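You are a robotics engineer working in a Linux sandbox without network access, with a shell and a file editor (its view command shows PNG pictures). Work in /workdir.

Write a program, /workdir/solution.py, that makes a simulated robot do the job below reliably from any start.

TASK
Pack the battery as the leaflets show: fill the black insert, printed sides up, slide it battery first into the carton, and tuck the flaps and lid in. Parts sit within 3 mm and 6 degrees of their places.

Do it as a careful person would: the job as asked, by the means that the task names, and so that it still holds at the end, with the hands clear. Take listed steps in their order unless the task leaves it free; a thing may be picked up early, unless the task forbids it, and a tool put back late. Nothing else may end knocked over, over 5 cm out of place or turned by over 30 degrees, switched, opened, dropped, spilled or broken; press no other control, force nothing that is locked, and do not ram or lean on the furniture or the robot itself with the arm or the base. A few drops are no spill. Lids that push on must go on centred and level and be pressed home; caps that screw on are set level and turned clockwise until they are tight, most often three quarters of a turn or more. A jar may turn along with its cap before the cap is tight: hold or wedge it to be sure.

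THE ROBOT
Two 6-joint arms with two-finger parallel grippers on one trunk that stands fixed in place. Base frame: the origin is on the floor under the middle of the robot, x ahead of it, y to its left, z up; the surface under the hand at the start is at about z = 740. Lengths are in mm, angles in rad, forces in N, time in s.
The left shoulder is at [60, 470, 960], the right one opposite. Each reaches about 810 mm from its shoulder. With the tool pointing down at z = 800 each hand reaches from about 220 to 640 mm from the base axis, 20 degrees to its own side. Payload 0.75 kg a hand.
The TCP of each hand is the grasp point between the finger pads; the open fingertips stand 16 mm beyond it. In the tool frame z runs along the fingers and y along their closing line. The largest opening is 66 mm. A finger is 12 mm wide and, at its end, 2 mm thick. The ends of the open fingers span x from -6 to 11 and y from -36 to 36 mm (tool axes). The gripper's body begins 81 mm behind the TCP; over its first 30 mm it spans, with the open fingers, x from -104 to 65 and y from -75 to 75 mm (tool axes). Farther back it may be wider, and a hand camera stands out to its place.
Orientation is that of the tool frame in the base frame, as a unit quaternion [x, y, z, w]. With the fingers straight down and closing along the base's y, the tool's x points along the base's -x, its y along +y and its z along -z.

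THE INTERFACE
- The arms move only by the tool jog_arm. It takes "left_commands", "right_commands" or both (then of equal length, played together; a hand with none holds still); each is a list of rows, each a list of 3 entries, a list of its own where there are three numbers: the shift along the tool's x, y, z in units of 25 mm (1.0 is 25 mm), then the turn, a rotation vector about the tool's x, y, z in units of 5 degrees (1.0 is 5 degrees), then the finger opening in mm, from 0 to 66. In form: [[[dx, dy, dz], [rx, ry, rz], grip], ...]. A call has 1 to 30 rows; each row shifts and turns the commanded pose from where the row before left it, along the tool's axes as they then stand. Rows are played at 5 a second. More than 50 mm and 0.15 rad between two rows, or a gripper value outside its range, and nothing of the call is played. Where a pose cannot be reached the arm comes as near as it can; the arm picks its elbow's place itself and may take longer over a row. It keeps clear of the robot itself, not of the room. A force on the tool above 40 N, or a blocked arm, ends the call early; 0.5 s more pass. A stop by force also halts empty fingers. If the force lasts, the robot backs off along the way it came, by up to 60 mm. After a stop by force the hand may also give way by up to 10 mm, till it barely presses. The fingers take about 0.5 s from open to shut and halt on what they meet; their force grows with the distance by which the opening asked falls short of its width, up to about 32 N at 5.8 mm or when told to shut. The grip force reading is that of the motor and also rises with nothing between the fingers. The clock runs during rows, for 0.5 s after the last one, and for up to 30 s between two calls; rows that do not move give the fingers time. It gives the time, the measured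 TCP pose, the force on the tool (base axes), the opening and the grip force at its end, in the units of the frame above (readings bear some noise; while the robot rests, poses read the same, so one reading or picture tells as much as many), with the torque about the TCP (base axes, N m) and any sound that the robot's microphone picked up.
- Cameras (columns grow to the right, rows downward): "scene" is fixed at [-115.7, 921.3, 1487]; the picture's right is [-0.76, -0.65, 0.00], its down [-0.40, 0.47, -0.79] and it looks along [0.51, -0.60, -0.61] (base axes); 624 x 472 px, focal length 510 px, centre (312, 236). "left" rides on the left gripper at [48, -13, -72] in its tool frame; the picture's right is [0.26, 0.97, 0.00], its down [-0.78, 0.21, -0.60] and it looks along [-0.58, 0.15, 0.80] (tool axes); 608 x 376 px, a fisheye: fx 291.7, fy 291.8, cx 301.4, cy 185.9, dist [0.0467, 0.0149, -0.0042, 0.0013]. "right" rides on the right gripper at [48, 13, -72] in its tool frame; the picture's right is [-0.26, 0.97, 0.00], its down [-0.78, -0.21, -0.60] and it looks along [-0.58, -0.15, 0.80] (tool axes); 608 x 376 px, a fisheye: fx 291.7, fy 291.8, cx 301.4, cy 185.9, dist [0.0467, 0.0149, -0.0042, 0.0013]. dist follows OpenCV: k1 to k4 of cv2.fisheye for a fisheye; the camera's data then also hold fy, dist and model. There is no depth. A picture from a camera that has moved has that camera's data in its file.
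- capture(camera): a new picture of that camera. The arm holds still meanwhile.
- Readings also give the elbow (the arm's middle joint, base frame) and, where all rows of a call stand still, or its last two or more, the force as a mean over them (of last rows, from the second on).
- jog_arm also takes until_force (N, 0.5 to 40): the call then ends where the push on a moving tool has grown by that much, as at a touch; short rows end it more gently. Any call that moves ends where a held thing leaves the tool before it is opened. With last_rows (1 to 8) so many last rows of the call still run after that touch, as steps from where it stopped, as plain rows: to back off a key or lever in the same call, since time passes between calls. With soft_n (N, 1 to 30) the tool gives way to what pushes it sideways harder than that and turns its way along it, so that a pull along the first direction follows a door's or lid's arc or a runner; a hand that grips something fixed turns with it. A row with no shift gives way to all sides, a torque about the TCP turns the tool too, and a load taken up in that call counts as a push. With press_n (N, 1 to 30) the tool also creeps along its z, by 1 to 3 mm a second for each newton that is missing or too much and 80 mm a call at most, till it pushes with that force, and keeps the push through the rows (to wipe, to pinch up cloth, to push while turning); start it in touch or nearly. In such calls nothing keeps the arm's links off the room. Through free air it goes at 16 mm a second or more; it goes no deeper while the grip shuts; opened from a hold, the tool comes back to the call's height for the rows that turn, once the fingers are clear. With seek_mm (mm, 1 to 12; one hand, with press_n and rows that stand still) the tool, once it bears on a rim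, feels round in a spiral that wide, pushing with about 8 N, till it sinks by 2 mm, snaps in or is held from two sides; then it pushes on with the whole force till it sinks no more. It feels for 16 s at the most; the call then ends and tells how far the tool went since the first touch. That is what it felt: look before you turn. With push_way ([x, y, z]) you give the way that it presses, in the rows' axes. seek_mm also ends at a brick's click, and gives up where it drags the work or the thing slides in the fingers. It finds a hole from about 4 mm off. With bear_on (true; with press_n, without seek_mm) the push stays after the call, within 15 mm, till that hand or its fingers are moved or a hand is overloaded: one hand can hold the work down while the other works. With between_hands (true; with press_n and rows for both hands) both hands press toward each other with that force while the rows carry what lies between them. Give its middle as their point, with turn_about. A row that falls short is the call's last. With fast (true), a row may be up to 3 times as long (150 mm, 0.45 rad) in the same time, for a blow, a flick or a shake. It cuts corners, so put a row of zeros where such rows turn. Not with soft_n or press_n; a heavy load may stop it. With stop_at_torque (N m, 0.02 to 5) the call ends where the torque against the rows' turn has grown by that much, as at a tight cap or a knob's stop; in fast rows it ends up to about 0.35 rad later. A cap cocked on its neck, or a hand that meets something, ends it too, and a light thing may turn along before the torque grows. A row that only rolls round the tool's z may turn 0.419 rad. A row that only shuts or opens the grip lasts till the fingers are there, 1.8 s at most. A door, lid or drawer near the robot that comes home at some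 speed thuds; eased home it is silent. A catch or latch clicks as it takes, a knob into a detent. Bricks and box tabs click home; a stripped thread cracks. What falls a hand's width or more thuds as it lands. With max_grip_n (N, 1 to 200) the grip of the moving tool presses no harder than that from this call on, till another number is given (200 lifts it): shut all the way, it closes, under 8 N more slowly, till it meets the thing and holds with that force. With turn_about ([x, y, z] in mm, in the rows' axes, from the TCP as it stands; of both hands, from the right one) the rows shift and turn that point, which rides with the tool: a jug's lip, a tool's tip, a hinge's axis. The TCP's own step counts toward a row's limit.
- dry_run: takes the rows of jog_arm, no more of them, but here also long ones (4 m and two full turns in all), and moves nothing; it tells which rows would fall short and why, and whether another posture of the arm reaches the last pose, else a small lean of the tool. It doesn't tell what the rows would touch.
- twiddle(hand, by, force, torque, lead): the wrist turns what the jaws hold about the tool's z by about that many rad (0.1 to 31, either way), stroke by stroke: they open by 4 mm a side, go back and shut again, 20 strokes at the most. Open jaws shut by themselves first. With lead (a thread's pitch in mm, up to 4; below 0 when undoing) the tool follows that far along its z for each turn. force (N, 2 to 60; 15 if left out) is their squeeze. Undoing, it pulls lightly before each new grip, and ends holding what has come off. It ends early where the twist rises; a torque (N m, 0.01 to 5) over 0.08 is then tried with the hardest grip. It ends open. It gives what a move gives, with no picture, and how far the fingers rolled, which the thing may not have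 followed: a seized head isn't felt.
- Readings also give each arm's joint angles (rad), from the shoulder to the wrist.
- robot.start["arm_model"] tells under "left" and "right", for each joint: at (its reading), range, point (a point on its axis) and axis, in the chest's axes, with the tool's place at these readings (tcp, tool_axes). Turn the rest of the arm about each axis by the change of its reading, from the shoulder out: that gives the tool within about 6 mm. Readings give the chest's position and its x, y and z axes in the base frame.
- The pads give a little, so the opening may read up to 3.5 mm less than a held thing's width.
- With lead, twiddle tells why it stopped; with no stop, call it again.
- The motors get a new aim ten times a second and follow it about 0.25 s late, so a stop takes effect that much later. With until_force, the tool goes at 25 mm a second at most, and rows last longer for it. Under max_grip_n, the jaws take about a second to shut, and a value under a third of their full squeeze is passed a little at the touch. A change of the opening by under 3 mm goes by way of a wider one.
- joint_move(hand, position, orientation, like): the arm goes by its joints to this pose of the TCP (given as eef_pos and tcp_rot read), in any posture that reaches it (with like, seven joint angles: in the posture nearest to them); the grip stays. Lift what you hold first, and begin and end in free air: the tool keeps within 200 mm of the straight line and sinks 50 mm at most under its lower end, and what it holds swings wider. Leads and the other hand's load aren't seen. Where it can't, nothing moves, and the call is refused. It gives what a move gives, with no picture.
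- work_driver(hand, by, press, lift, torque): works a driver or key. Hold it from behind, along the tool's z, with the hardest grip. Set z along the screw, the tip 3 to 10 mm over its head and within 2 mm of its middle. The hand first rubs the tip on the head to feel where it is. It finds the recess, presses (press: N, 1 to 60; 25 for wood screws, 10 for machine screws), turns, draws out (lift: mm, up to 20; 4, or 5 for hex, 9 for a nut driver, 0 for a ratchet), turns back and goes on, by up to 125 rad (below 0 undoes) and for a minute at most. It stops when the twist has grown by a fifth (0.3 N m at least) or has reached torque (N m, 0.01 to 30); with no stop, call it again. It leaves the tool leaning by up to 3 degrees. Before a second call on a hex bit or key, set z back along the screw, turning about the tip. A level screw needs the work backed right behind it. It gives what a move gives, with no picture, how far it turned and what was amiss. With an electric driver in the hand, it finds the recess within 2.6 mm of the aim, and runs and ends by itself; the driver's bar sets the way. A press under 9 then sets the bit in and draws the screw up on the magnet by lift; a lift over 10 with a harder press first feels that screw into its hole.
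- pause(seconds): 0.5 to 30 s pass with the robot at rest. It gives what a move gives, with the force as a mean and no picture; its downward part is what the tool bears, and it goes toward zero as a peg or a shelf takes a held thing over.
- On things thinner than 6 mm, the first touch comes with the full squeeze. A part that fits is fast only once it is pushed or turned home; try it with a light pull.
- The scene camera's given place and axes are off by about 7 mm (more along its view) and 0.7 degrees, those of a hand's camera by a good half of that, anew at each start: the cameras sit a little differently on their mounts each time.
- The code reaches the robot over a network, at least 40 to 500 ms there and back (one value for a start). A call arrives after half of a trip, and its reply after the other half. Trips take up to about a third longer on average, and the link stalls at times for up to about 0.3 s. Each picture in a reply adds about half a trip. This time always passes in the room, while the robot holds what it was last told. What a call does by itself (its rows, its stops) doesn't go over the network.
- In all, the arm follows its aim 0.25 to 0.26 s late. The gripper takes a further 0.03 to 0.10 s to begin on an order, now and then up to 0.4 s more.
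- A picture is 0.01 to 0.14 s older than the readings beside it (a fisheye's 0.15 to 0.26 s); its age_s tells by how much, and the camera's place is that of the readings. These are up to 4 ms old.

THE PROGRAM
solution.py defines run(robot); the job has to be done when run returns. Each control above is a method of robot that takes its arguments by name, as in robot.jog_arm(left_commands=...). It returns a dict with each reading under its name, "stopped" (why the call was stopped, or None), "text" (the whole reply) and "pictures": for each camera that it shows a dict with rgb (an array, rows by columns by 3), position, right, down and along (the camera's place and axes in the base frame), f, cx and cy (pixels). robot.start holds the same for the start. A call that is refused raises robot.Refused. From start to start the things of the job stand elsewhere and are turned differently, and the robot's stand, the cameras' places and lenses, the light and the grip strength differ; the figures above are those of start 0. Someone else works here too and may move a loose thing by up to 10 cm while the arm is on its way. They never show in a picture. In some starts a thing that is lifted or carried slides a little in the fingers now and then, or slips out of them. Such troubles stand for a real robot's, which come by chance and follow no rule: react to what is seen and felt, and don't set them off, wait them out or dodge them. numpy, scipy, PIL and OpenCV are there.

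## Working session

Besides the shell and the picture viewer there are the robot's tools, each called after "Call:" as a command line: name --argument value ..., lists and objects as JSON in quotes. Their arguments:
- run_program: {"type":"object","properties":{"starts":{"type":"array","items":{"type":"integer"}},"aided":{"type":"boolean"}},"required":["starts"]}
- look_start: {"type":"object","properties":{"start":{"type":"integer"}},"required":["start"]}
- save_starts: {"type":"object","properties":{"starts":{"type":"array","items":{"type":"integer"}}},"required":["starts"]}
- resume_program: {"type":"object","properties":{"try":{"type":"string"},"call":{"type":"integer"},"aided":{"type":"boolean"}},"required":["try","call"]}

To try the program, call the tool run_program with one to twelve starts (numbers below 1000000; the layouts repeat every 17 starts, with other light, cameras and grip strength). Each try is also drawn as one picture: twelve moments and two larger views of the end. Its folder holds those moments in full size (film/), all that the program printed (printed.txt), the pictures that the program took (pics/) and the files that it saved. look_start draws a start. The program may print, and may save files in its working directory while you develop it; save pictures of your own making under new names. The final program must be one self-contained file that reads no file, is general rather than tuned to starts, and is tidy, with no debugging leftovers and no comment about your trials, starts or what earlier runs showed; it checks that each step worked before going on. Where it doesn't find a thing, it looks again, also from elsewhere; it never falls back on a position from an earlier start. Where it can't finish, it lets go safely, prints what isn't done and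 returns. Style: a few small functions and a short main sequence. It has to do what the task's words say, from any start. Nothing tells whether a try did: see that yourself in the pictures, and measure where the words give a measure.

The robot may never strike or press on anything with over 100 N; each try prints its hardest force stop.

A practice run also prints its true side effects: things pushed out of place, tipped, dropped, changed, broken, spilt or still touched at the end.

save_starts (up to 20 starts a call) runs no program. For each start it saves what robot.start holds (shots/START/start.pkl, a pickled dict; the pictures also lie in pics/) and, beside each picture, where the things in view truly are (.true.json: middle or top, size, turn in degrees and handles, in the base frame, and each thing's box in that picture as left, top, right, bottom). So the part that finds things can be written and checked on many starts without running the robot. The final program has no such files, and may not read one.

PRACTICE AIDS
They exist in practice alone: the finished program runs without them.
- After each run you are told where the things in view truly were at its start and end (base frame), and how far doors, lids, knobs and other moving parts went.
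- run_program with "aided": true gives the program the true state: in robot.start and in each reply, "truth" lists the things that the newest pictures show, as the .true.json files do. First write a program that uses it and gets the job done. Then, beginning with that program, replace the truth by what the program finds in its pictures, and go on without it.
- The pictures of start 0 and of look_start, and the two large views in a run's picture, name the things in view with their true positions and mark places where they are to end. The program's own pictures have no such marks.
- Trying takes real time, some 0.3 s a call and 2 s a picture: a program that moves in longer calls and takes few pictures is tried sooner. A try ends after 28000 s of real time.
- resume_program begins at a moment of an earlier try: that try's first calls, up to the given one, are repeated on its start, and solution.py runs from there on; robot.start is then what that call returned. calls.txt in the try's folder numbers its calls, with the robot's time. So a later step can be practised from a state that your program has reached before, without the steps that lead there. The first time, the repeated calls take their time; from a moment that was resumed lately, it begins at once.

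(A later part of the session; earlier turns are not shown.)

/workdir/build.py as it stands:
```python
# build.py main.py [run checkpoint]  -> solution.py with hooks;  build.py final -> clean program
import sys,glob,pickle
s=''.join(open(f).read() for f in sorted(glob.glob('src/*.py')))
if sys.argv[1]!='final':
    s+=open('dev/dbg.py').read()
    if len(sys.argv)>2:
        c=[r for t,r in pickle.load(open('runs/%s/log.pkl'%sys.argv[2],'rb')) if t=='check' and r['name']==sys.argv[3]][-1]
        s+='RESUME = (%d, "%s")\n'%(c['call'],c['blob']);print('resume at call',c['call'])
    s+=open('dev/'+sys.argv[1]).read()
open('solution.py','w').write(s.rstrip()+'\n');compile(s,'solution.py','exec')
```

Call:
run_program --starts '[3064,3065,3066,3067,3068,3069,3070,3071,3072,3073]' --aided true

```text
start 3064: the program ran to its end; ended at 538 s after 281 calls; force stops 0; side effects: none; picture: runs/115_start3064/film.png
truly, at the start (base frame, mm): pocket insert middle [242.0, 241.0, 747.0], turned -99.0 degrees; replacement battery middle [450.0, 200.0, 762.0], turned -91.0 degrees; warranty booklet middle [447.0, 10.0, 761.0], turned -91.0 degrees; adhesive strip pack middle [419.0, 101.0, 761.0], turned -91.0 degrees; adhesive strip pack middle [479.0, 100.0, 761.0], turned -91.0 degrees; open battery carton middle [320.0, 490.0, 780.0], turned 180.0 degrees; dust flap middle [264.0, 382.0, 781.0], turned to 105.0 degrees (shut 0.0, open 150.0); dust flap middle [376.0, 382.0, 781.0], turned to 105.0 degrees (shut 0.0, open 150.0); carton lid middle [320.0, 381.0, 769.0], turned to 100.0 degrees (shut 0.0, open 175.0); tuck tongue middle [320.0, 366.0, 768.0], turned to 80.0 degrees (shut -20.0, open 90.0); parts rest middle [449.0, 110.0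, 750.0], turned -91.0 degrees; white cell nest middle [475.0, -288.0, 746.0], turned -90.0 degrees; leaflet middle [675.0, 70.0, 873.0], turned -90.0 degrees; leaflet middle [673.0, 528.0, 873.0], turned -101.0 degrees
truly, at the end (base frame, mm): open battery carton middle [321.0, 490.0, 780.0], turned 180.0 degrees; tuck tongue middle [321.0, 394.0, 788.0], turned to -7.5 degrees (shut -20.0, open 90.0); carton lid middle [321.0, 388.0, 780.0], turned to 11.7 degrees (shut 0.0, open 175.0); yellow cell nest middle [475.0, -458.0, 746.0], turned -90.0 degrees; blue cell nest middle [475.0, -373.0, 746.0], turned -90.0 degrees; white cell nest middle [475.0, -288.0, 746.0], turned -90.0 degrees; long sample battery middle [625.0, -453.0, 762.0], turned 0.0 degrees; short sample battery middle [625.0, -375.0, 762.0], turned 0.0 degrees; cell rest middle [625.0, -375.0, 750.0], turned -90.0 degrees; leaflet middle [673.0, 528.0, 873.0], turned -101.0 degrees; slim sample battery middle [625.0, -297.0, 762.0], turned 0.0 degrees; parts rest middle [449.0, 110.0, 750.0], turned -91.0 degrees
truly, parts that move: dust flap turns from 0 (shut) to 150 (open) degrees: 105 at the start, -0 to 105 on the way, 43.7 at the end; dust flap turns from 0 (shut) to 150 (open) degrees: 105 at the start, 1.7 to 105 on the way, 5.8 at the end; carton lid turns from 0 (shut) to 175 (open) degrees: 100 at the start, -0 to 131.6 on the way, 11.7 at the end; tuck tongue turns from -20 (shut) to 90 (open) degrees: 80 at the start, -25 to 80.2 on the way, -7.5 at the end; dust flap turns from 0 (shut) to 150 (open) degrees: 105 at the start, 105 to 105 on the way, 105 at the end; dust flap turns from 0 (shut) to 150 (open) degrees: 105 at the start, -0 to 105 on the way, 43.9 at the end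; dust flap turns from 0 (shut) to 150 (open) degrees: 105 at the start, 105 to 105 on the way, 105 at the end; dust flap turns from 0 (shut) to 150 (open) degrees: 105 at the start, 105 to 105 on the way, 105 at the end
#270 bent to 126: flaps 44 44 lid 113 tongue 80
#281 The battery is packed.

start 3065: the program ran to its end; ended at 611 s after 297 calls; force stops 0; side effects: none; picture: runs/115_start3065/film.png
truly, at the start (base frame, mm): pocket insert middle [331.0, 127.0, 747.0], turned -102.0 degrees; replacement battery middle [490.0, 247.0, 762.0], turned -91.0 degrees; warranty booklet middle [486.0, 57.0, 761.0], turned -91.0 degrees; adhesive strip pack middle [458.0, 148.0, 761.0], turned -91.0 degrees; adhesive strip pack middle [518.0, 146.0, 761.0], turned -91.0 degrees; open battery carton middle [420.0, 440.0, 780.0], turned 180.0 degrees; dust flap middle [476.0, 332.0, 781.0], turned to 105.0 degrees (shut 0.0, open 150.0); carton lid middle [420.0, 331.0, 769.0], turned to 100.0 degrees (shut 0.0, open 175.0); tuck tongue middle [420.0, 316.0, 768.0], turned to 80.0 degrees (shut -20.0, open 90.0); parts rest middle [488.0, 157.0, 750.0], turned -91.0 degrees; leaflet middle [728.0, 488.0, 873.0], turned -88.0 degrees
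truly, at the end (base frame, mm): open battery carton middle [421.0, 440.0, 780.0], turned 180.0 degrees; dust flap middle [374.0, 335.0, 781.0], turned to 45.4 degrees (shut 0.0, open 150.0); dust flap middle [468.0, 335.0, 781.0], turned to 45.4 degrees (shut 0.0, open 150.0); carton lid middle [421.0, 333.0, 765.0], turned to 130.1 degrees (shut 0.0, open 175.0); tuck tongue middle [421.0, 321.0, 757.0], turned to 79.3 degrees (shut -20.0, open 90.0); parts rest middle [488.0, 157.0, 750.0], turned -91.0 degrees; blue cell nest middle [575.0, -423.0, 746.0], turned -90.0 degrees; yellow cell nest middle [575.0, -508.0, 746.0], turned -90.0 degrees; leaflet middle [728.0, 488.0, 873.0], turned -88.0 degrees; white cell nest middle [575.0, -338.0, 746.0], turned -90.0 degrees; leaflet middle [740.0, 30.0, 873.0], turned -88.0 degrees
truly, parts that move: dust flap turns from 0 (shut) to 150 (open) degrees: 105 at the start, 43 to 105 on the way, 43.8 at the end; carton lid turns from 0 (shut) to 175 (open) degrees: 100 at the start, 100 to 162 on the way, 130.1 at the end; tuck tongue turns from -20 (shut) to 90 (open) degrees: 80 at the start, 79.3 to 80.2 on the way, 79.3 at the end; dust flap turns from 0 (shut) to 150 (open) degrees: 105 at the start, 44.4 to 105 on the way, 44.7 at the end; dust flap turns from 0 (shut) to 150 (open) degrees: 105 at the start, 44.6 to 105 on the way, 45 at the end; dust flap turns from 0 (shut) to 150 (open) degrees: 105 at the start, 45 to 105 on the way, 45.4 at the end; dust flap turns from 0 (shut) to 150 (open) degrees: 105 at the start, 105 to 105 on the way, 105 at the end; dust flap turns from 0 (shut) to 150 (open) degrees: 105 at the start, 105 to 105 on the way, 105 at the end
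#232 bent to 153: flaps 44 44 lid 132 tongue 80
#242 Trying again: the lid is not tucked in
#255 Trying again: the lid is not tucked in
#268 Trying again: the lid is not tucked in
#281 Trying again: the lid is not tucked in
#297 Not done: tuck lid (the lid is not tucked in)

start 3066: the program ran to its end; ended at 799 s after 320 calls; force stops 0; side effects: none; picture: runs/115_start3066/film.png
truly, at the start (base frame, mm): pocket insert middle [270.0, 175.0, 747.0], turned -78.0 degrees; replacement battery middle [421.0, 94.0, 762.0], turned -87.0 degrees; warranty booklet middle [429.0, -96.0, 761.0], turned -87.0 degrees; adhesive strip pack middle [395.0, -7.0, 761.0], turned -87.0 degrees; adhesive strip pack middle [455.0, -4.0, 761.0], turned -87.0 degrees; open battery carton middle [320.0, 390.0, 780.0], turned 180.0 degrees; yellow cell nest middle [475.0, -558.0, 746.0], turned -90.0 degrees; blue cell nest middle [475.0, -473.0, 746.0], turned -90.0 degrees; carton lid middle [320.0, 281.0, 769.0], turned to 100.0 degrees (shut 0.0, open 175.0); tuck tongue middle [320.0, 266.0, 768.0], turned to 80.0 degrees (shut -20.0, open 90.0); leaflet middle [633.0, 426.0, 873.0], turned -89.0 degrees; dust flap middle [264.0, 282.0, 781.0], turned to 105.0 degrees (shut 0.0, open 150.0); long sample battery middle [625.0, -553.0, 762.0], turned 0.0 degrees; white cell nest middle [475.0, -388.0, 746.0], turned -90.0 degrees; cell rest middle [625.0, -475.0, 750.0], turned -90.0 degrees; slim sample battery middle [625.0, -397.0, 762.0], turned 0.0 degrees
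truly, at the end (base frame, mm): pocket insert middle [319.0, 391.0, 779.0], turned -90.0 degrees; open battery carton middle [321.0, 390.0, 780.0], turned -180.0 degrees; dust flap middle [274.0, 285.0, 781.0], turned to 44.9 degrees (shut 0.0, open 150.0); dust flap middle [368.0, 285.0, 781.0], turned to 44.9 degrees (shut 0.0, open 150.0); carton lid middle [321.0, 283.0, 766.0], turned to 128.3 degrees (shut 0.0, open 175.0); tuck tongue middle [321.0, 271.0, 758.0], turned to 80.2 degrees (shut -20.0, open 90.0); white cell nest middle [475.0, -388.0, 746.0], turned -90.0 degrees; blue cell nest middle [475.0, -473.0, 746.0], turned -90.0 degrees; parts rest middle [425.0, 4.0, 750.0], turned -87.0 degrees; yellow cell nest middle [475.0, -558.0, 746.0], turned -90.0 degrees; leaflet middle [633.0, 426.0, 873.0], turned -89.0 degrees; slim sample battery middle [625.0, -397.0, 762.0], turned 0.0 degrees; short sample battery middle [625.0, -475.0, 762.0], turned 0.0 degrees; cell rest middle [625.0, -475.0, 750.0], turned -90.0 degrees; long sample battery middle [625.0, -553.0, 762.0], turned 0.0 degrees; leaflet middle [615.0, -36.0, 873.0], turned -95.0 degrees
truly, parts that move: carton lid turns from 0 (shut) to 175 (open) degrees: 100 at the start, 100 to 163.2 on the way, 128.3 at the end; tuck tongue turns from -20 (shut) to 90 (open) degrees: 80 at the start, 80 to 80.2 on the way, 80.2 at the end; dust flap turns from 0 (shut) to 150 (open) degrees: 105 at the start, 105 to 105 on the way, 105 at the end; dust flap turns from 0 (shut) to 150 (open) degrees: 105 at the start, 43.8 to 105 on the way, 44.3 at the end; dust flap turns from 0 (shut) to 150 (open) degrees: 105 at the start, 44.1 to 105 on the way, 44.7 at the end; dust flap turns from 0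 (shut) to 150 (open) degrees: 105 at the start, 44.5 to 105 on the way, 44.9 at the end; dust flap turns from 0 (shut) to 150 (open) degrees: 105 at the start, 42.3 to 105 on the way, 43.9 at the end; dust flap turns from 0 (shut) to 150 (open) degrees: 105 at the start, -0 to 105 on the way, 43.2 at the end
#255 bent to 157: flaps 43 43 lid 132 tongue 80
#265 Trying again: the lid is not tucked in
#278 Trying again: the lid is not tucked in
#291 Trying again: the lid is not tucked in
#304 Trying again: the lid is not tucked in
#320 Not done: tuck lid (the lid is not tucked in)

start 3067: the program ran to its end; ended at 584 s after 282 calls; force stops 0; side effects: none; picture: runs/115_start3067/film.png
truly, at the start (base frame, mm): pocket insert middle [237.0, 213.0, 747.0], turned -111.0 degrees; replacement battery middle [449.0, 155.0, 762.0], turned -88.0 degrees; warranty booklet middle [457.0, -35.0, 761.0], turned -88.0 degrees; adhesive strip pack middle [423.0, 53.0, 761.0], turned -88.0 degrees; adhesive strip pack middle [483.0, 56.0, 761.0], turned -88.0 degrees; open battery carton middle [320.0, 490.0, 780.0], turned 180.0 degrees; parts rest middle [452.0, 65.0, 750.0], turned -88.0 degrees; dust flap middle [376.0, 382.0, 781.0], turned to 105.0 degrees (shut 0.0, open 150.0); carton lid middle [320.0, 381.0, 769.0], turned to 100.0 degrees (shut 0.0, open 175.0); tuck tongue middle [320.0, 366.0, 768.0], turned to 80.0 degrees (shut -20.0, open 90.0); leaflet middle [549.0, 523.0, 873.0], turned -97.0 degrees; dust flap middle [264.0, 382.0, 781.0], turned to 105.0 degrees (shut 0.0, open 150.0); leaflet middle [656.0, 64.0, 873.0], turned -86.0 degrees; white cell nest middle [475.0, -288.0, 746.0], turned -90.0 degrees; blue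 cell nest middle [475.0, -373.0, 746.0], turned -90.0 degrees
truly, at the end (base frame, mm): open battery carton middle [320.0, 490.0, 780.0], turned 180.0 degrees; tuck tongue middle [320.0, 394.0, 788.0], turned to -7.1 degrees (shut -20.0, open 90.0); carton lid middle [320.0, 388.0, 780.0], turned to 11.1 degrees (shut 0.0, open 175.0); leaflet middle [549.0, 523.0, 873.0], turned -97.0 degrees; yellow cell nest middle [475.0, -458.0, 746.0], turned -90.0 degrees; blue cell nest middle [475.0, -373.0, 746.0], turned -90.0 degrees; white cell nest middle [475.0, -288.0, 746.0], turned -90.0 degrees; long sample battery middle [625.0, -453.0, 762.0], turned 0.0 degrees; short sample battery middle [625.0, -375.0, 762.0], turned 0.0 degrees; cell rest middle [625.0, -375.0, 750.0], turned -90.0 degrees; slim sample battery middle [625.0, -297.0, 762.0], turned 0.0 degrees
truly, parts that move: dust flap turns from 0 (shut) to 150 (open) degrees: 105 at the start, 1.7 to 105 on the way, 5.6 at the end; carton lid turns from 0 (shut) to 175 (open) degrees: 100 at the start, -0 to 127.7 on the way, 11.1 at the end; tuck tongue turns from -20 (shut) to 90 (open) degrees: 80 at the start, -25 to 80.2 on the way, -7.1 at the end; dust flap turns from 0 (shut) to 150 (open) degrees: 105 at the start, -0 to 105 on the way, 43.4 at the end; dust flap turns from 0 (shut) to 150 (open) degrees: 105 at the start, 105 to 105 on the way, 105 at the end; dust flap turns from 0 (shut) to 150 (open) degrees: 105 at the start, 105 to 105 on the way, 105 at the end; dust flap turns from 0 (shut) to 150 (open) degrees: 105 at the start, 105 to 105 on the way, 105 at the end; dust flap turns from 0 (shut) to 150 (open) degrees: 105 at the start, 105 to 105 on the way, 105 at the end
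#271 bent to 122: flaps 43 44 lid 110 tongue 80
#282 The battery is packed.

start 3068: the program ran to its end; ended at 569 s after 302 calls; force stops 0; side effects: none; picture: runs/115_start3068/film.png
truly, at the start (base frame, mm): pocket insert middle [302.0, 167.0, 747.0], turned -88.0 degrees; replacement battery middle [444.0, 164.0, 762.0], turned -84.0 degrees; warranty booklet middle [463.0, -25.0, 761.0], turned -84.0 degrees; adhesive strip pack middle [424.0, 61.0, 761.0], turned -84.0 degrees; adhesive strip pack middle [484.0, 68.0, 761.0], turned -84.0 degrees; open battery carton middle [370.0, 490.0, 780.0], turned 180.0 degrees; parts rest middle [453.0, 74.0, 750.0], turned -84.0 degrees; dust flap middle [314.0, 382.0, 781.0], turned to 105.0 degrees (shut 0.0, open 150.0); tuck tongue middle [370.0, 366.0, 768.0], turned to 80.0 degrees (shut -20.0, open 90.0); dust flap middle [426.0, 382.0, 781.0], turned to 105.0 degrees (shut 0.0, open 150.0); carton lid middle [370.0, 381.0, 769.0], turned to 100.0 degrees (shut 0.0, open 175.0); white cell nest middle [525.0, -288.0, 746.0], turned -90.0 degrees; leaflet middle [704.0, 69.0, 873.0], turned -93.0 degrees; blue cell nest middle [525.0, -373.0, 746.0], turned -90.0 degrees
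truly, at the end (base frame, mm): open battery carton middle [370.0, 490.0, 780.0], turned 180.0 degrees; tuck tongue middle [370.0, 394.0, 788.0], turned to -7.3 degrees (shut -20.0, open 90.0); carton lid middle [370.0, 388.0, 780.0], turned to 11.4 degrees (shut 0.0, open 175.0); yellow cell nest middle [525.0, -458.0, 746.0], turned -90.0 degrees; blue cell nest middle [525.0, -373.0, 746.0], turned -90.0 degrees; white cell nest middle [525.0, -288.0, 746.0], turned -90.0 degrees; leaflet middle [646.0, 530.0, 873.0], turned -86.0 degrees; long sample battery middle [675.0, -453.0, 762.0], turned 0.0 degrees; short sample battery middle [675.0, -375.0, 762.0], turned 0.0 degrees; cell rest middle [675.0, -375.0, 750.0], turned -90.0 degrees; slim sample battery middle [675.0, -297.0, 762.0], turned 0.0 degrees
truly, parts that move: dust flap turns from 0 (shut) to 150 (open) degrees: 105 at the start, 105 to 105 on the way, 105 at the end; tuck tongue turns from -20 (shut) to 90 (open) degrees: 80 at the start, -25 to 80.1 on the way, -7.3 at the end; dust flap turns from 0 (shut) to 150 (open) degrees: 105 at the start, 105 to 105 on the way, 105 at the end; carton lid turns from 0 (shut) to 175 (open) degrees: 100 at the start, -0 to 128.6 on the way, 11.4 at the end; dust flap turns from 0 (shut) to 150 (open) degrees: 105 at the start, 1.7 to 105 on the way, 5.7 at the end; dust flap turns from 0 (shut) to 150 (open) degrees: 105 at the start, 105 to 105 on the way, 105 at the end; dust flap turns from 0 (shut) to 150 (open) degrees: 105 at the start, 105 to 105 on the way, 105 at the end; dust flap turns from 0 (shut) to 150 (open) degrees: 105 at the start, 105 to 105 on the way, 105 at the end
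#73 Trying again: the strip pack does not lie in its pocket
#88 Trying again: the strip pack had to be nudged
#291 bent to 121: flaps 44 44 lid 110 tongue 80
#302 The battery is packed.

start 3069: the program ran to its end; ended at 749 s after 363 calls; force stops 0; side effects: none; picture: runs/115_start3069/film.png
truly, at the start (base frame, mm): pocket insert middle [248.0, -57.0, 747.0], turned -103.0 degrees; replacement battery middle [434.0, 79.0, 762.0], turned -95.0 degrees; warranty booklet middle [417.0, -110.0, 761.0], turned -95.0 degrees; adhesive strip pack middle [395.0, -18.0, 761.0], turned -95.0 degrees; adhesive strip pack middle [455.0, -23.0, 761.0], turned -95.0 degrees; open battery carton middle [320.0, 340.0, 780.0], turned 180.0 degrees; dust flap middle [376.0, 232.0, 781.0], turned to 105.0 degrees (shut 0.0, open 150.0); tuck tongue middle [320.0, 216.0, 768.0], turned to 80.0 degrees (shut -20.0, open 90.0); carton lid middle [320.0, 231.0, 769.0], turned to 100.0 degrees (shut 0.0, open 175.0); dust flap middle [264.0, 232.0, 781.0], turned to 105.0 degrees (shut 0.0, open 150.0); parts rest middle [426.0, -10.0, 750.0], turned -95.0 degrees; white cell nest middle [475.0, -438.0, 746.0], turned -90.0 degrees; blue cell nest middle [475.0, -523.0, 746.0], turned -90.0 degrees; leaflet middle [650.0, -89.0, 873.0], turned -89.0 degrees; slim sample battery middle [625.0, -447.0, 762.0], turned 0.0 degrees; yellow cell nest middle [475.0, -608.0, 746.0], turned -90.0 degrees
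truly, at the end (base frame, mm): pocket insert middle [321.0, 342.0, 779.0], turned -90.0 degrees; open battery carton middle [321.0, 340.0, 780.0], turned -180.0 degrees; dust flap middle [273.0, 235.0, 781.0], turned to 45.0 degrees (shut 0.0, open 150.0); dust flap middle [368.0, 235.0, 781.0], turned to 45.2 degrees (shut 0.0, open 150.0); carton lid middle [321.0, 233.0, 765.0], turned to 130.2 degrees (shut 0.0, open 175.0); tuck tongue middle [321.0, 221.0, 757.0], turned to 80.3 degrees (shut -20.0, open 90.0); parts rest middle [426.0, -10.0, 750.0], turned -95.0 degrees; white cell nest middle [475.0, -438.0, 746.0], turned -90.0 degrees; blue cell nest middle [475.0, -523.0, 746.0], turned -90.0 degrees; yellow cell nest middle [475.0, -608.0, 746.0], turned -90.0 degrees; leaflet middle [629.0, 370.0, 873.0], turned -90.0 degrees; slim sample battery middle [625.0, -447.0, 762.0], turned 0.0 degrees; short sample battery middle [625.0, -525.0, 762.0], turned 0.0 degrees; cell rest middle [625.0, -525.0, 750.0], turned -90.0 degrees; long sample battery middle [625.0, -603.0, 762.0], turned 0.0 degrees; leaflet middle [650.0, -89.0, 873.0], turned -89.0 degrees
truly, parts that move: dust flap turns from 0 (shut) to 150 (open) degrees: 105 at the start, 44.6 to 105 on the way, 45.2 at the end; tuck tongue turns from -20 (shut) to 90 (open) degrees: 80 at the start, 80 to 80.3 on the way, 80.3 at the end; carton lid turns from 0 (shut) to 175 (open) degrees: 100 at the start, 100 to 166.3 on the way, 130.2 at the end; dust flap turns from 0 (shut) to 150 (open) degrees: 105 at the start, -0 to 105 on the way, 44.6 at the end; dust flap turns from 0 (shut) to 150 (open) degrees: 105 at the start, 105 to 105 on the way, 105 at the end; dust flap turns from 0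 (shut) to 150 (open) degrees: 105 at the start, 44.8 to 105 on the way, 45 at the end; dust flap turns from 0 (shut) to 150 (open) degrees: 105 at the start, 43 to 105 on the way, 44.4 at the end; dust flap turns from 0 (shut) to 150 (open) degrees: 105 at the start, 105 to 105 on the way, 105 at the end
#298 bent to 155: flaps 44 44 lid 134 tongue 80
#308 Trying again: the lid is not tucked in
#321 Trying again: the lid is not tucked in
#334 Trying again: the lid is not tucked in
#347 Trying again: the lid is not tucked in
#363 Not done: tuck lid (the lid is not tucked in)

start 3070: the program ran to its end; ended at 593 s after 276 calls; force stops 0; side effects: none; picture: runs/115_start3070/film.png
truly, at the start (base frame, mm): pocket insert middle [338.0, 189.0, 747.0], turned -79.0 degrees; replacement battery middle [542.0, 271.0, 762.0], turned -105.0 degrees; warranty booklet middle [493.0, 87.0, 761.0], turned -105.0 degrees; adhesive strip pack middle [487.0, 182.0, 761.0], turned -105.0 degrees; adhesive strip pack middle [545.0, 166.0, 761.0], turned -105.0 degrees; open battery carton middle [420.0, 490.0, 780.0], turned 180.0 degrees; carton lid middle [420.0, 381.0, 769.0], turned to 100.0 degrees (shut 0.0, open 175.0); tuck tongue middle [420.0, 366.0, 768.0], turned to 80.0 degrees (shut -20.0, open 90.0); dust flap middle [476.0, 382.0, 781.0], turned to 105.0 degrees (shut 0.0, open 150.0); parts rest middle [519.0, 184.0, 750.0], turned -105.0 degrees
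truly, at the end (base frame, mm): open battery carton middle [421.0, 490.0, 780.0], turned 180.0 degrees; tuck tongue middle [421.0, 394.0, 788.0], turned to -7.3 degrees (shut -20.0, open 90.0); carton lid middle [421.0, 388.0, 780.0], turned to 11.4 degrees (shut 0.0, open 175.0); yellow cell nest middle [575.0, -458.0, 746.0], turned -90.0 degrees; blue cell nest middle [575.0, -373.0, 746.0], turned -90.0 degrees; white cell nest middle [575.0, -288.0, 746.0], turned -90.0 degrees; parts rest middle [519.0, 184.0, 750.0], turned -105.0 degrees; leaflet middle [736.0, 521.0, 873.0], turned -91.0 degrees
truly, parts that move: carton lid turns from 0 (shut) to 175 (open) degrees: 100 at the start, -0 to 158.1 on the way, 11.4 at the end; tuck tongue turns from -20 (shut) to 90 (open) degrees: 80 at the start, -25 to 80.2 on the way, -7.3 at the end; dust flap turns from 0 (shut) to 150 (open) degrees: 105 at the start, 105 to 105 on the way, 105 at the end; dust flap turns from 0 (shut) to 150 (open) degrees: 105 at the start, 44.2 to 105 on the way, 44.6 at the end; dust flap turns from 0 (shut) to 150 (open) degrees: 105 at the start, -0 to 105 on the way, 44.1 at the end; dust flap turns from 0 (shut) to 150 (open) degrees: 105 at the start, -0 to 105 on the way, 43.8 at the end; dust flap turns from 0 (shut) to 150 (open) degrees: 105 at the start, 105 to 105 on the way, 105 at the end; dust flap turns from 0 (shut) to 150 (open) degrees: 105 at the start, 105 to 105 on the way, 105 at the end
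#239 bent to 153: flaps 44 44 lid 130 tongue 80
#249 Trying again: the lid is not tucked in
#262 Trying again: the lid is not tucked in
#276 The battery is packed.

start 3071: the program ran to its end; ended at 730 s after 364 calls; force stops 0; side effects: none; picture: runs/115_start3071/film.png
truly, at the start (base frame, mm): pocket insert middle [389.0, -64.0, 747.0], turned 91.0 degrees; replacement battery middle [568.0, 184.0, 762.0], turned -96.0 degrees; warranty booklet middle [548.0, -5.0, 761.0], turned -96.0 degrees; adhesive strip pack middle [528.0, 88.0, 761.0], turned -96.0 degrees; adhesive strip pack middle [587.0, 81.0, 761.0], turned -96.0 degrees; open battery carton middle [470.0, 390.0, 780.0], turned 180.0 degrees; dust flap middle [414.0, 282.0, 781.0], turned to 105.0 degrees (shut 0.0, open 150.0); tuck tongue middle [470.0, 266.0, 768.0], turned to 80.0 degrees (shut -20.0, open 90.0); carton lid middle [470.0, 281.0, 769.0], turned to 100.0 degrees (shut 0.0, open 175.0); dust flap middle [526.0, 282.0, 781.0], turned to 105.0 degrees (shut 0.0, open 150.0); parts rest middle [559.0, 94.0, 750.0], turned -96.0 degrees; white cell nest middle [625.0, -388.0, 746.0], turned -90.0 degrees; leaflet middle [784.0, -31.0, 873.0], turned -89.0 degrees
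truly, at the end (base frame, mm): open battery carton middle [471.0, 390.0, 780.0], turned 180.0 degrees; tuck tongue middle [471.0, 293.0, 788.0], turned to -7.4 degrees (shut -20.0, open 90.0); carton lid middle [471.0, 288.0, 780.0], turned to 11.5 degrees (shut 0.0, open 175.0); white cell nest middle [625.0, -388.0, 746.0], turned -90.0 degrees; blue cell nest middle [625.0, -473.0, 746.0], turned -90.0 degrees; yellow cell nest middle [625.0, -558.0, 746.0], turned -90.0 degrees
truly, parts that move: dust flap turns from 0 (shut) to 150 (open) degrees: 105 at the start, -0 to 105 on the way, 43.9 at the end; tuck tongue turns from -20 (shut) to 90 (open) degrees: 80 at the start, -25 to 80.1 on the way, -7.4 at the end; carton lid turns from 0 (shut) to 175 (open) degrees: 100 at the start, -0 to 131 on the way, 11.5 at the end; dust flap turns from 0 (shut) to 150 (open) degrees: 105 at the start, -0 to 105 on the way, 5.7 at the end; dust flap turns from 0 (shut) to 150 (open) degrees: 105 at the start, 5.7 to 105 on the way, 5.7 at the end; dust flap turns from 0 (shut) to 150 (open) degrees: 105 at the start, 105 to 105 on the way, 105 at the end; dust flap turns from 0 (shut) to 150 (open) degrees: 105 at the start, 105 to 105 on the way, 105 at the end; dust flap turns from 0 (shut) to 150 (open) degrees: 105 at the start, 105 to 105 on the way, 105 at the end
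#50 Trying again: row 9 (right hand): the held thing left the tool
#237 Trying again: row 5 (left hand): the held thing left the tool
#353 bent to 127: flaps 44 44 lid 112 tongue 80
#364 The battery is packed.

start 3072: the program ran to its end; ended at 649 s after 335 calls; force stops 0; side effects: none; picture: runs/115_start3072/film.png
truly, at the start (base frame, mm): pocket insert middle [301.0, 131.0, 747.0], turned -65.0 degrees; replacement battery middle [521.0, 231.0, 762.0], turned -92.0 degrees; warranty booklet middle [515.0, 41.0, 761.0], turned -92.0 degrees; adhesive strip pack middle [488.0, 132.0, 761.0], turned -92.0 degrees; adhesive strip pack middle [548.0, 130.0, 761.0], turned -92.0 degrees; open battery carton middle [370.0, 440.0, 780.0], turned 180.0 degrees; tuck tongue middle [370.0, 316.0, 768.0], turned to 80.0 degrees (shut -20.0, open 90.0); carton lid middle [370.0, 331.0, 769.0], turned to 100.0 degrees (shut 0.0, open 175.0); dust flap middle [314.0, 332.0, 781.0], turned to 105.0 degrees (shut 0.0, open 150.0); parts rest middle [518.0, 141.0, 750.0], turned -92.0 degrees; leaflet middle [712.0, 483.0, 873.0], turned -94.0 degrees; leaflet middle [689.0, 35.0, 873.0], turned -90.0 degrees; white cell nest middle [525.0, -338.0, 746.0], turned -90.0 degrees
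truly, at the end (base frame, mm): open battery carton middle [371.0, 440.0, 780.0], turned 180.0 degrees; tuck tongue middle [371.0, 344.0, 788.0], turned to -7.4 degrees (shut -20.0, open 90.0); carton lid middle [371.0, 338.0, 780.0], turned to 11.6 degrees (shut 0.0, open 175.0); blue cell nest middle [525.0, -423.0, 746.0], turned -90.0 degrees; yellow cell nest middle [525.0, -508.0, 746.0], turned -90.0 degrees; white cell nest middle [525.0, -338.0, 746.0], turned -90.0 degrees; short sample battery middle [675.0, -425.0, 762.0], turned 0.0 degrees; leaflet middle [712.0, 483.0, 873.0], turned -94.0 degrees; long sample battery middle [675.0, -503.0, 762.0], turned 0.0 degrees; slim sample battery middle [675.0, -347.0, 762.0], turned 0.0 degrees; cell rest middle [675.0, -425.0, 750.0], turned -90.0 degrees; parts rest middle [518.0, 141.0, 750.0], turned -92.0 degrees
truly, parts that move: tuck tongue turns from -20 (shut) to 90 (open) degrees: 80 at the start, -25 to 80.1 on the way, -7.4 at the end; carton lid turns from 0 (shut) to 175 (open) degrees: 100 at the start, -0 to 157.6 on the way, 11.6 at the end; dust flap turns from 0 (shut) to 150 (open) degrees: 105 at the start, 5.7 to 105 on the way, 5.7 at the end; dust flap turns from 0 (shut) to 150 (open) degrees: 105 at the start, -0 to 105 on the way, 44.1 at the end; dust flap turns from 0 (shut) to 150 (open) degrees: 105 at the start, -0 to 105 on the way, 45.1 at the end; dust flap turns from 0 (shut) to 150 (open) degrees: 105 at the start, 105 to 105 on the way, 105 at the end; dust flap turns from 0 (shut) to 150 (open) degrees: 105 at the start, 105 to 105 on the way, 105 at the end; dust flap turns from 0 (shut) to 150 (open) degrees: 105 at the start, 105 to 105 on the way, 105 at the end
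#115 Trying again: the strip pack does not lie in its pocket
#132 Trying again: the strip pack had to be nudged
#149 Trying again: the strip pack had to be nudged
#298 bent to 148: flaps 44 44 lid 128 tongue 80
#308 Trying again: the lid is not tucked in
#321 Trying again: the lid is not tucked in
#335 The battery is packed.

start 3073: the program ran to its end; ended at 551 s after 270 calls; force stops 0; side effects: none; picture: runs/115_start3073/film.png
truly, at the start (base frame, mm): pocket insert middle [227.0, 86.0, 747.0], turned -74.0 degrees; replacement battery middle [412.0, 129.0, 762.0], turned -99.0 degrees; warranty booklet middle [383.0, -59.0, 761.0], turned -99.0 degrees; adhesive strip pack middle [367.0, 34.0, 761.0], turned -99.0 degrees; adhesive strip pack middle [427.0, 25.0, 761.0], turned -99.0 degrees; open battery carton middle [320.0, 440.0, 780.0], turned 180.0 degrees; parts rest middle [399.0, 40.0, 750.0], turned -99.0 degrees; tuck tongue middle [320.0, 316.0, 768.0], turned to 80.0 degrees (shut -20.0, open 90.0); carton lid middle [320.0, 331.0, 769.0], turned to 100.0 degrees (shut 0.0, open 175.0); dust flap middle [264.0, 332.0, 781.0], turned to 105.0 degrees (shut 0.0, open 150.0); leaflet middle [649.0, 14.0, 873.0], turned -92.0 degrees; white cell nest middle [475.0, -338.0, 746.0], turned -90.0 degrees; blue cell nest middle [475.0, -423.0, 746.0], turned -90.0 degrees; slim sample battery middle [625.0, -347.0, 762.0], turned 0.0 degrees
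truly, at the end (base frame, mm): open battery carton middle [321.0, 440.0, 780.0], turned 180.0 degrees; tuck tongue middle [321.0, 344.0, 788.0], turned to -7.4 degrees (shut -20.0, open 90.0); carton lid middle [321.0, 338.0, 780.0], turned to 11.5 degrees (shut 0.0, open 175.0); blue cell nest middle [475.0, -423.0, 746.0], turned -90.0 degrees; yellow cell nest middle [475.0, -508.0, 746.0], turned -90.0 degrees; white cell nest middle [475.0, -338.0, 746.0], turned -90.0 degrees; leaflet middle [653.0, 476.0, 873.0], turned -88.0 degrees; short sample battery middle [625.0, -425.0, 762.0], turned 0.0 degrees; long sample battery middle [625.0, -503.0, 762.0], turned 0.0 degrees; slim sample battery middle [625.0, -347.0, 762.0], turned 0.0 degrees; cell rest middle [625.0, -425.0, 750.0], turned -90.0 degrees
truly, parts that move: tuck tongue turns from -20 (shut) to 90 (open) degrees: 80 at the start, -25 to 80.1 on the way, -7.4 at the end; carton lid turns from 0 (shut) to 175 (open) degrees: 100 at the start, -0 to 147.3 on the way, 11.5 at the end; dust flap turns from 0 (shut) to 150 (open) degrees: 105 at the start, 105 to 105 on the way, 105 at the end; dust flap turns from 0 (shut) to 150 (open) degrees: 105 at the start, -0 to 105 on the way, 5.7 at the end; dust flap turns from 0 (shut) to 150 (open) degrees: 105 at the start, -0 to 105 on the way, 44.1 at the end; dust flap turns from 0 (shut) to 150 (open) degrees: 105 at the start, 44.3 to 105 on the way, 44.3 at the end; dust flap turns from 0 (shut) to 150 (open) degrees: 105 at the start, 105 to 105 on the way, 105 at the end; dust flap turns from 0 (shut) to 150 (open) degrees: 105 at the start, 105 to 105 on the way, 105 at the end
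#85 Trying again: the strip pack does not lie in its pocket
#259 bent to 138: flaps 43 44 lid 122 tongue 80
#270 The battery is packed.
```

```bash
cd /workdir && python3 build.py final && cp solution.py final_116.py && rm -rf src_v12 && cp -r src src_v12 && wc solution.py && sed -n 1,22p solution.py && tail -52 solution.py && grep -n "truth\|open(\|pickle\|log(" solution.py; python3 -m pyflakes solution.py 2>&1 | head
```

```text
 1313  8676 67609 solution.py
"""Packs a phone battery: fills the insert, slides it into the carton and shuts the carton.

Poses are 4x4 matrices in mm; their angles are in degrees, the joints' in rad. A hand's frame
lies midway between its fingertips, with z up along the fingers, y along their closing line
and the camera on the -x side. A thing's frame lies in the middle of its underside.
"""
import itertools
from collections import namedtuple
from contextlib import suppress

import cv2
import numpy as np
from numpy.linalg import inv, norm
from scipy.signal import fftconvolve
from scipy.spatial.transform import Rotation


class Trouble(Exception):
    """A step that could not be done."""


# ---------------------------------------------------------------- poses
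    points = np.array([[(x, y, 19) for x in range(8, 44, 3)] for y in ys])
    white = np.median(view.colours(mouth(cell.carton), points).min(2), axis=1)
    band = ys[white > .6 * white.max()]
    return band.min(), band.max()


def tuck_lid(cell):
    """Scoop the tongue up with one leaning finger and bend it over, then raise the lid from below and press it shut."""
    arm, finger = cell.left, pose(roll=38) @ pose(0, 29, 0)
    arm.grip = 58
    sight_carton(cell, pose(0, -40, 35) @ finger)
    at = mouth(cell.carton)
    arm.move(at @ pose(0, -41, -23) @ finger, step=8)
    for stroke in (((-20, -23), (-22, -16), (-25, -9), (-25, 0), (-23, 7), (-19, 13), (-14, 15), (-10, 13), (-7.5, 9)),
                   ((-28, 15), (-28, -7)),
                   ((-14, -6), (-13, 0), (-11, 4), (-9, 6.5), (-7, 8), (-5, 8.5), (7, 8.5))):
        arm.move(*[at @ pose(0, y, z) @ finger for y, z in stroke], step=4, free=False)
    arm.move(at @ pose(0, -18, 10) @ finger, at @ pose(0, -22, 35) @ finger, step=8)
    outer, inner = white_band(cell)
    if outer < -8 or inner > 2.5:
        raise Trouble("the lid is not tucked in")


# ---------------------------------------------------------------- the job

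def persist(cell, step, tries):
    """Do a step; after a trouble, let go and try again."""
    reason = None
    for _ in range(tries):
        try:
            if reason:
                print("Trying again:", reason)
                cell.let_go()
            if cell.carton.lost:
                cell.search(cell.carton)
            return step(cell)
        except (Trouble, cell.robot.Refused) as trouble:
            reason = trouble
    raise Trouble("%s (%s)" % (step.__name__.replace("_", " "), reason))


def run(robot):
    cell = Cell(robot)
    try:
        for step, tries in ((survey, 3), (load_carton, 20), (push_home, 3), (fold_flaps, 4), (tuck_lid, 5)):
            persist(cell, step, tries)
        cell.travel(cell.left, pose(330, 430, 990))
        print("The battery is packed.")
    except (Trouble, robot.Refused) as trouble:
        with suppress(Trouble, robot.Refused):
            cell.let_go()
        print("Not done:", trouble)
463:    return np.log(np.add(rgb, 15) / 115) @ np.array([[1 / 3, -1.5, 1], [1 / 3, 3, 0], [1 / 3, -1.5, -1]])
python3.13: No module named pyflakes
```

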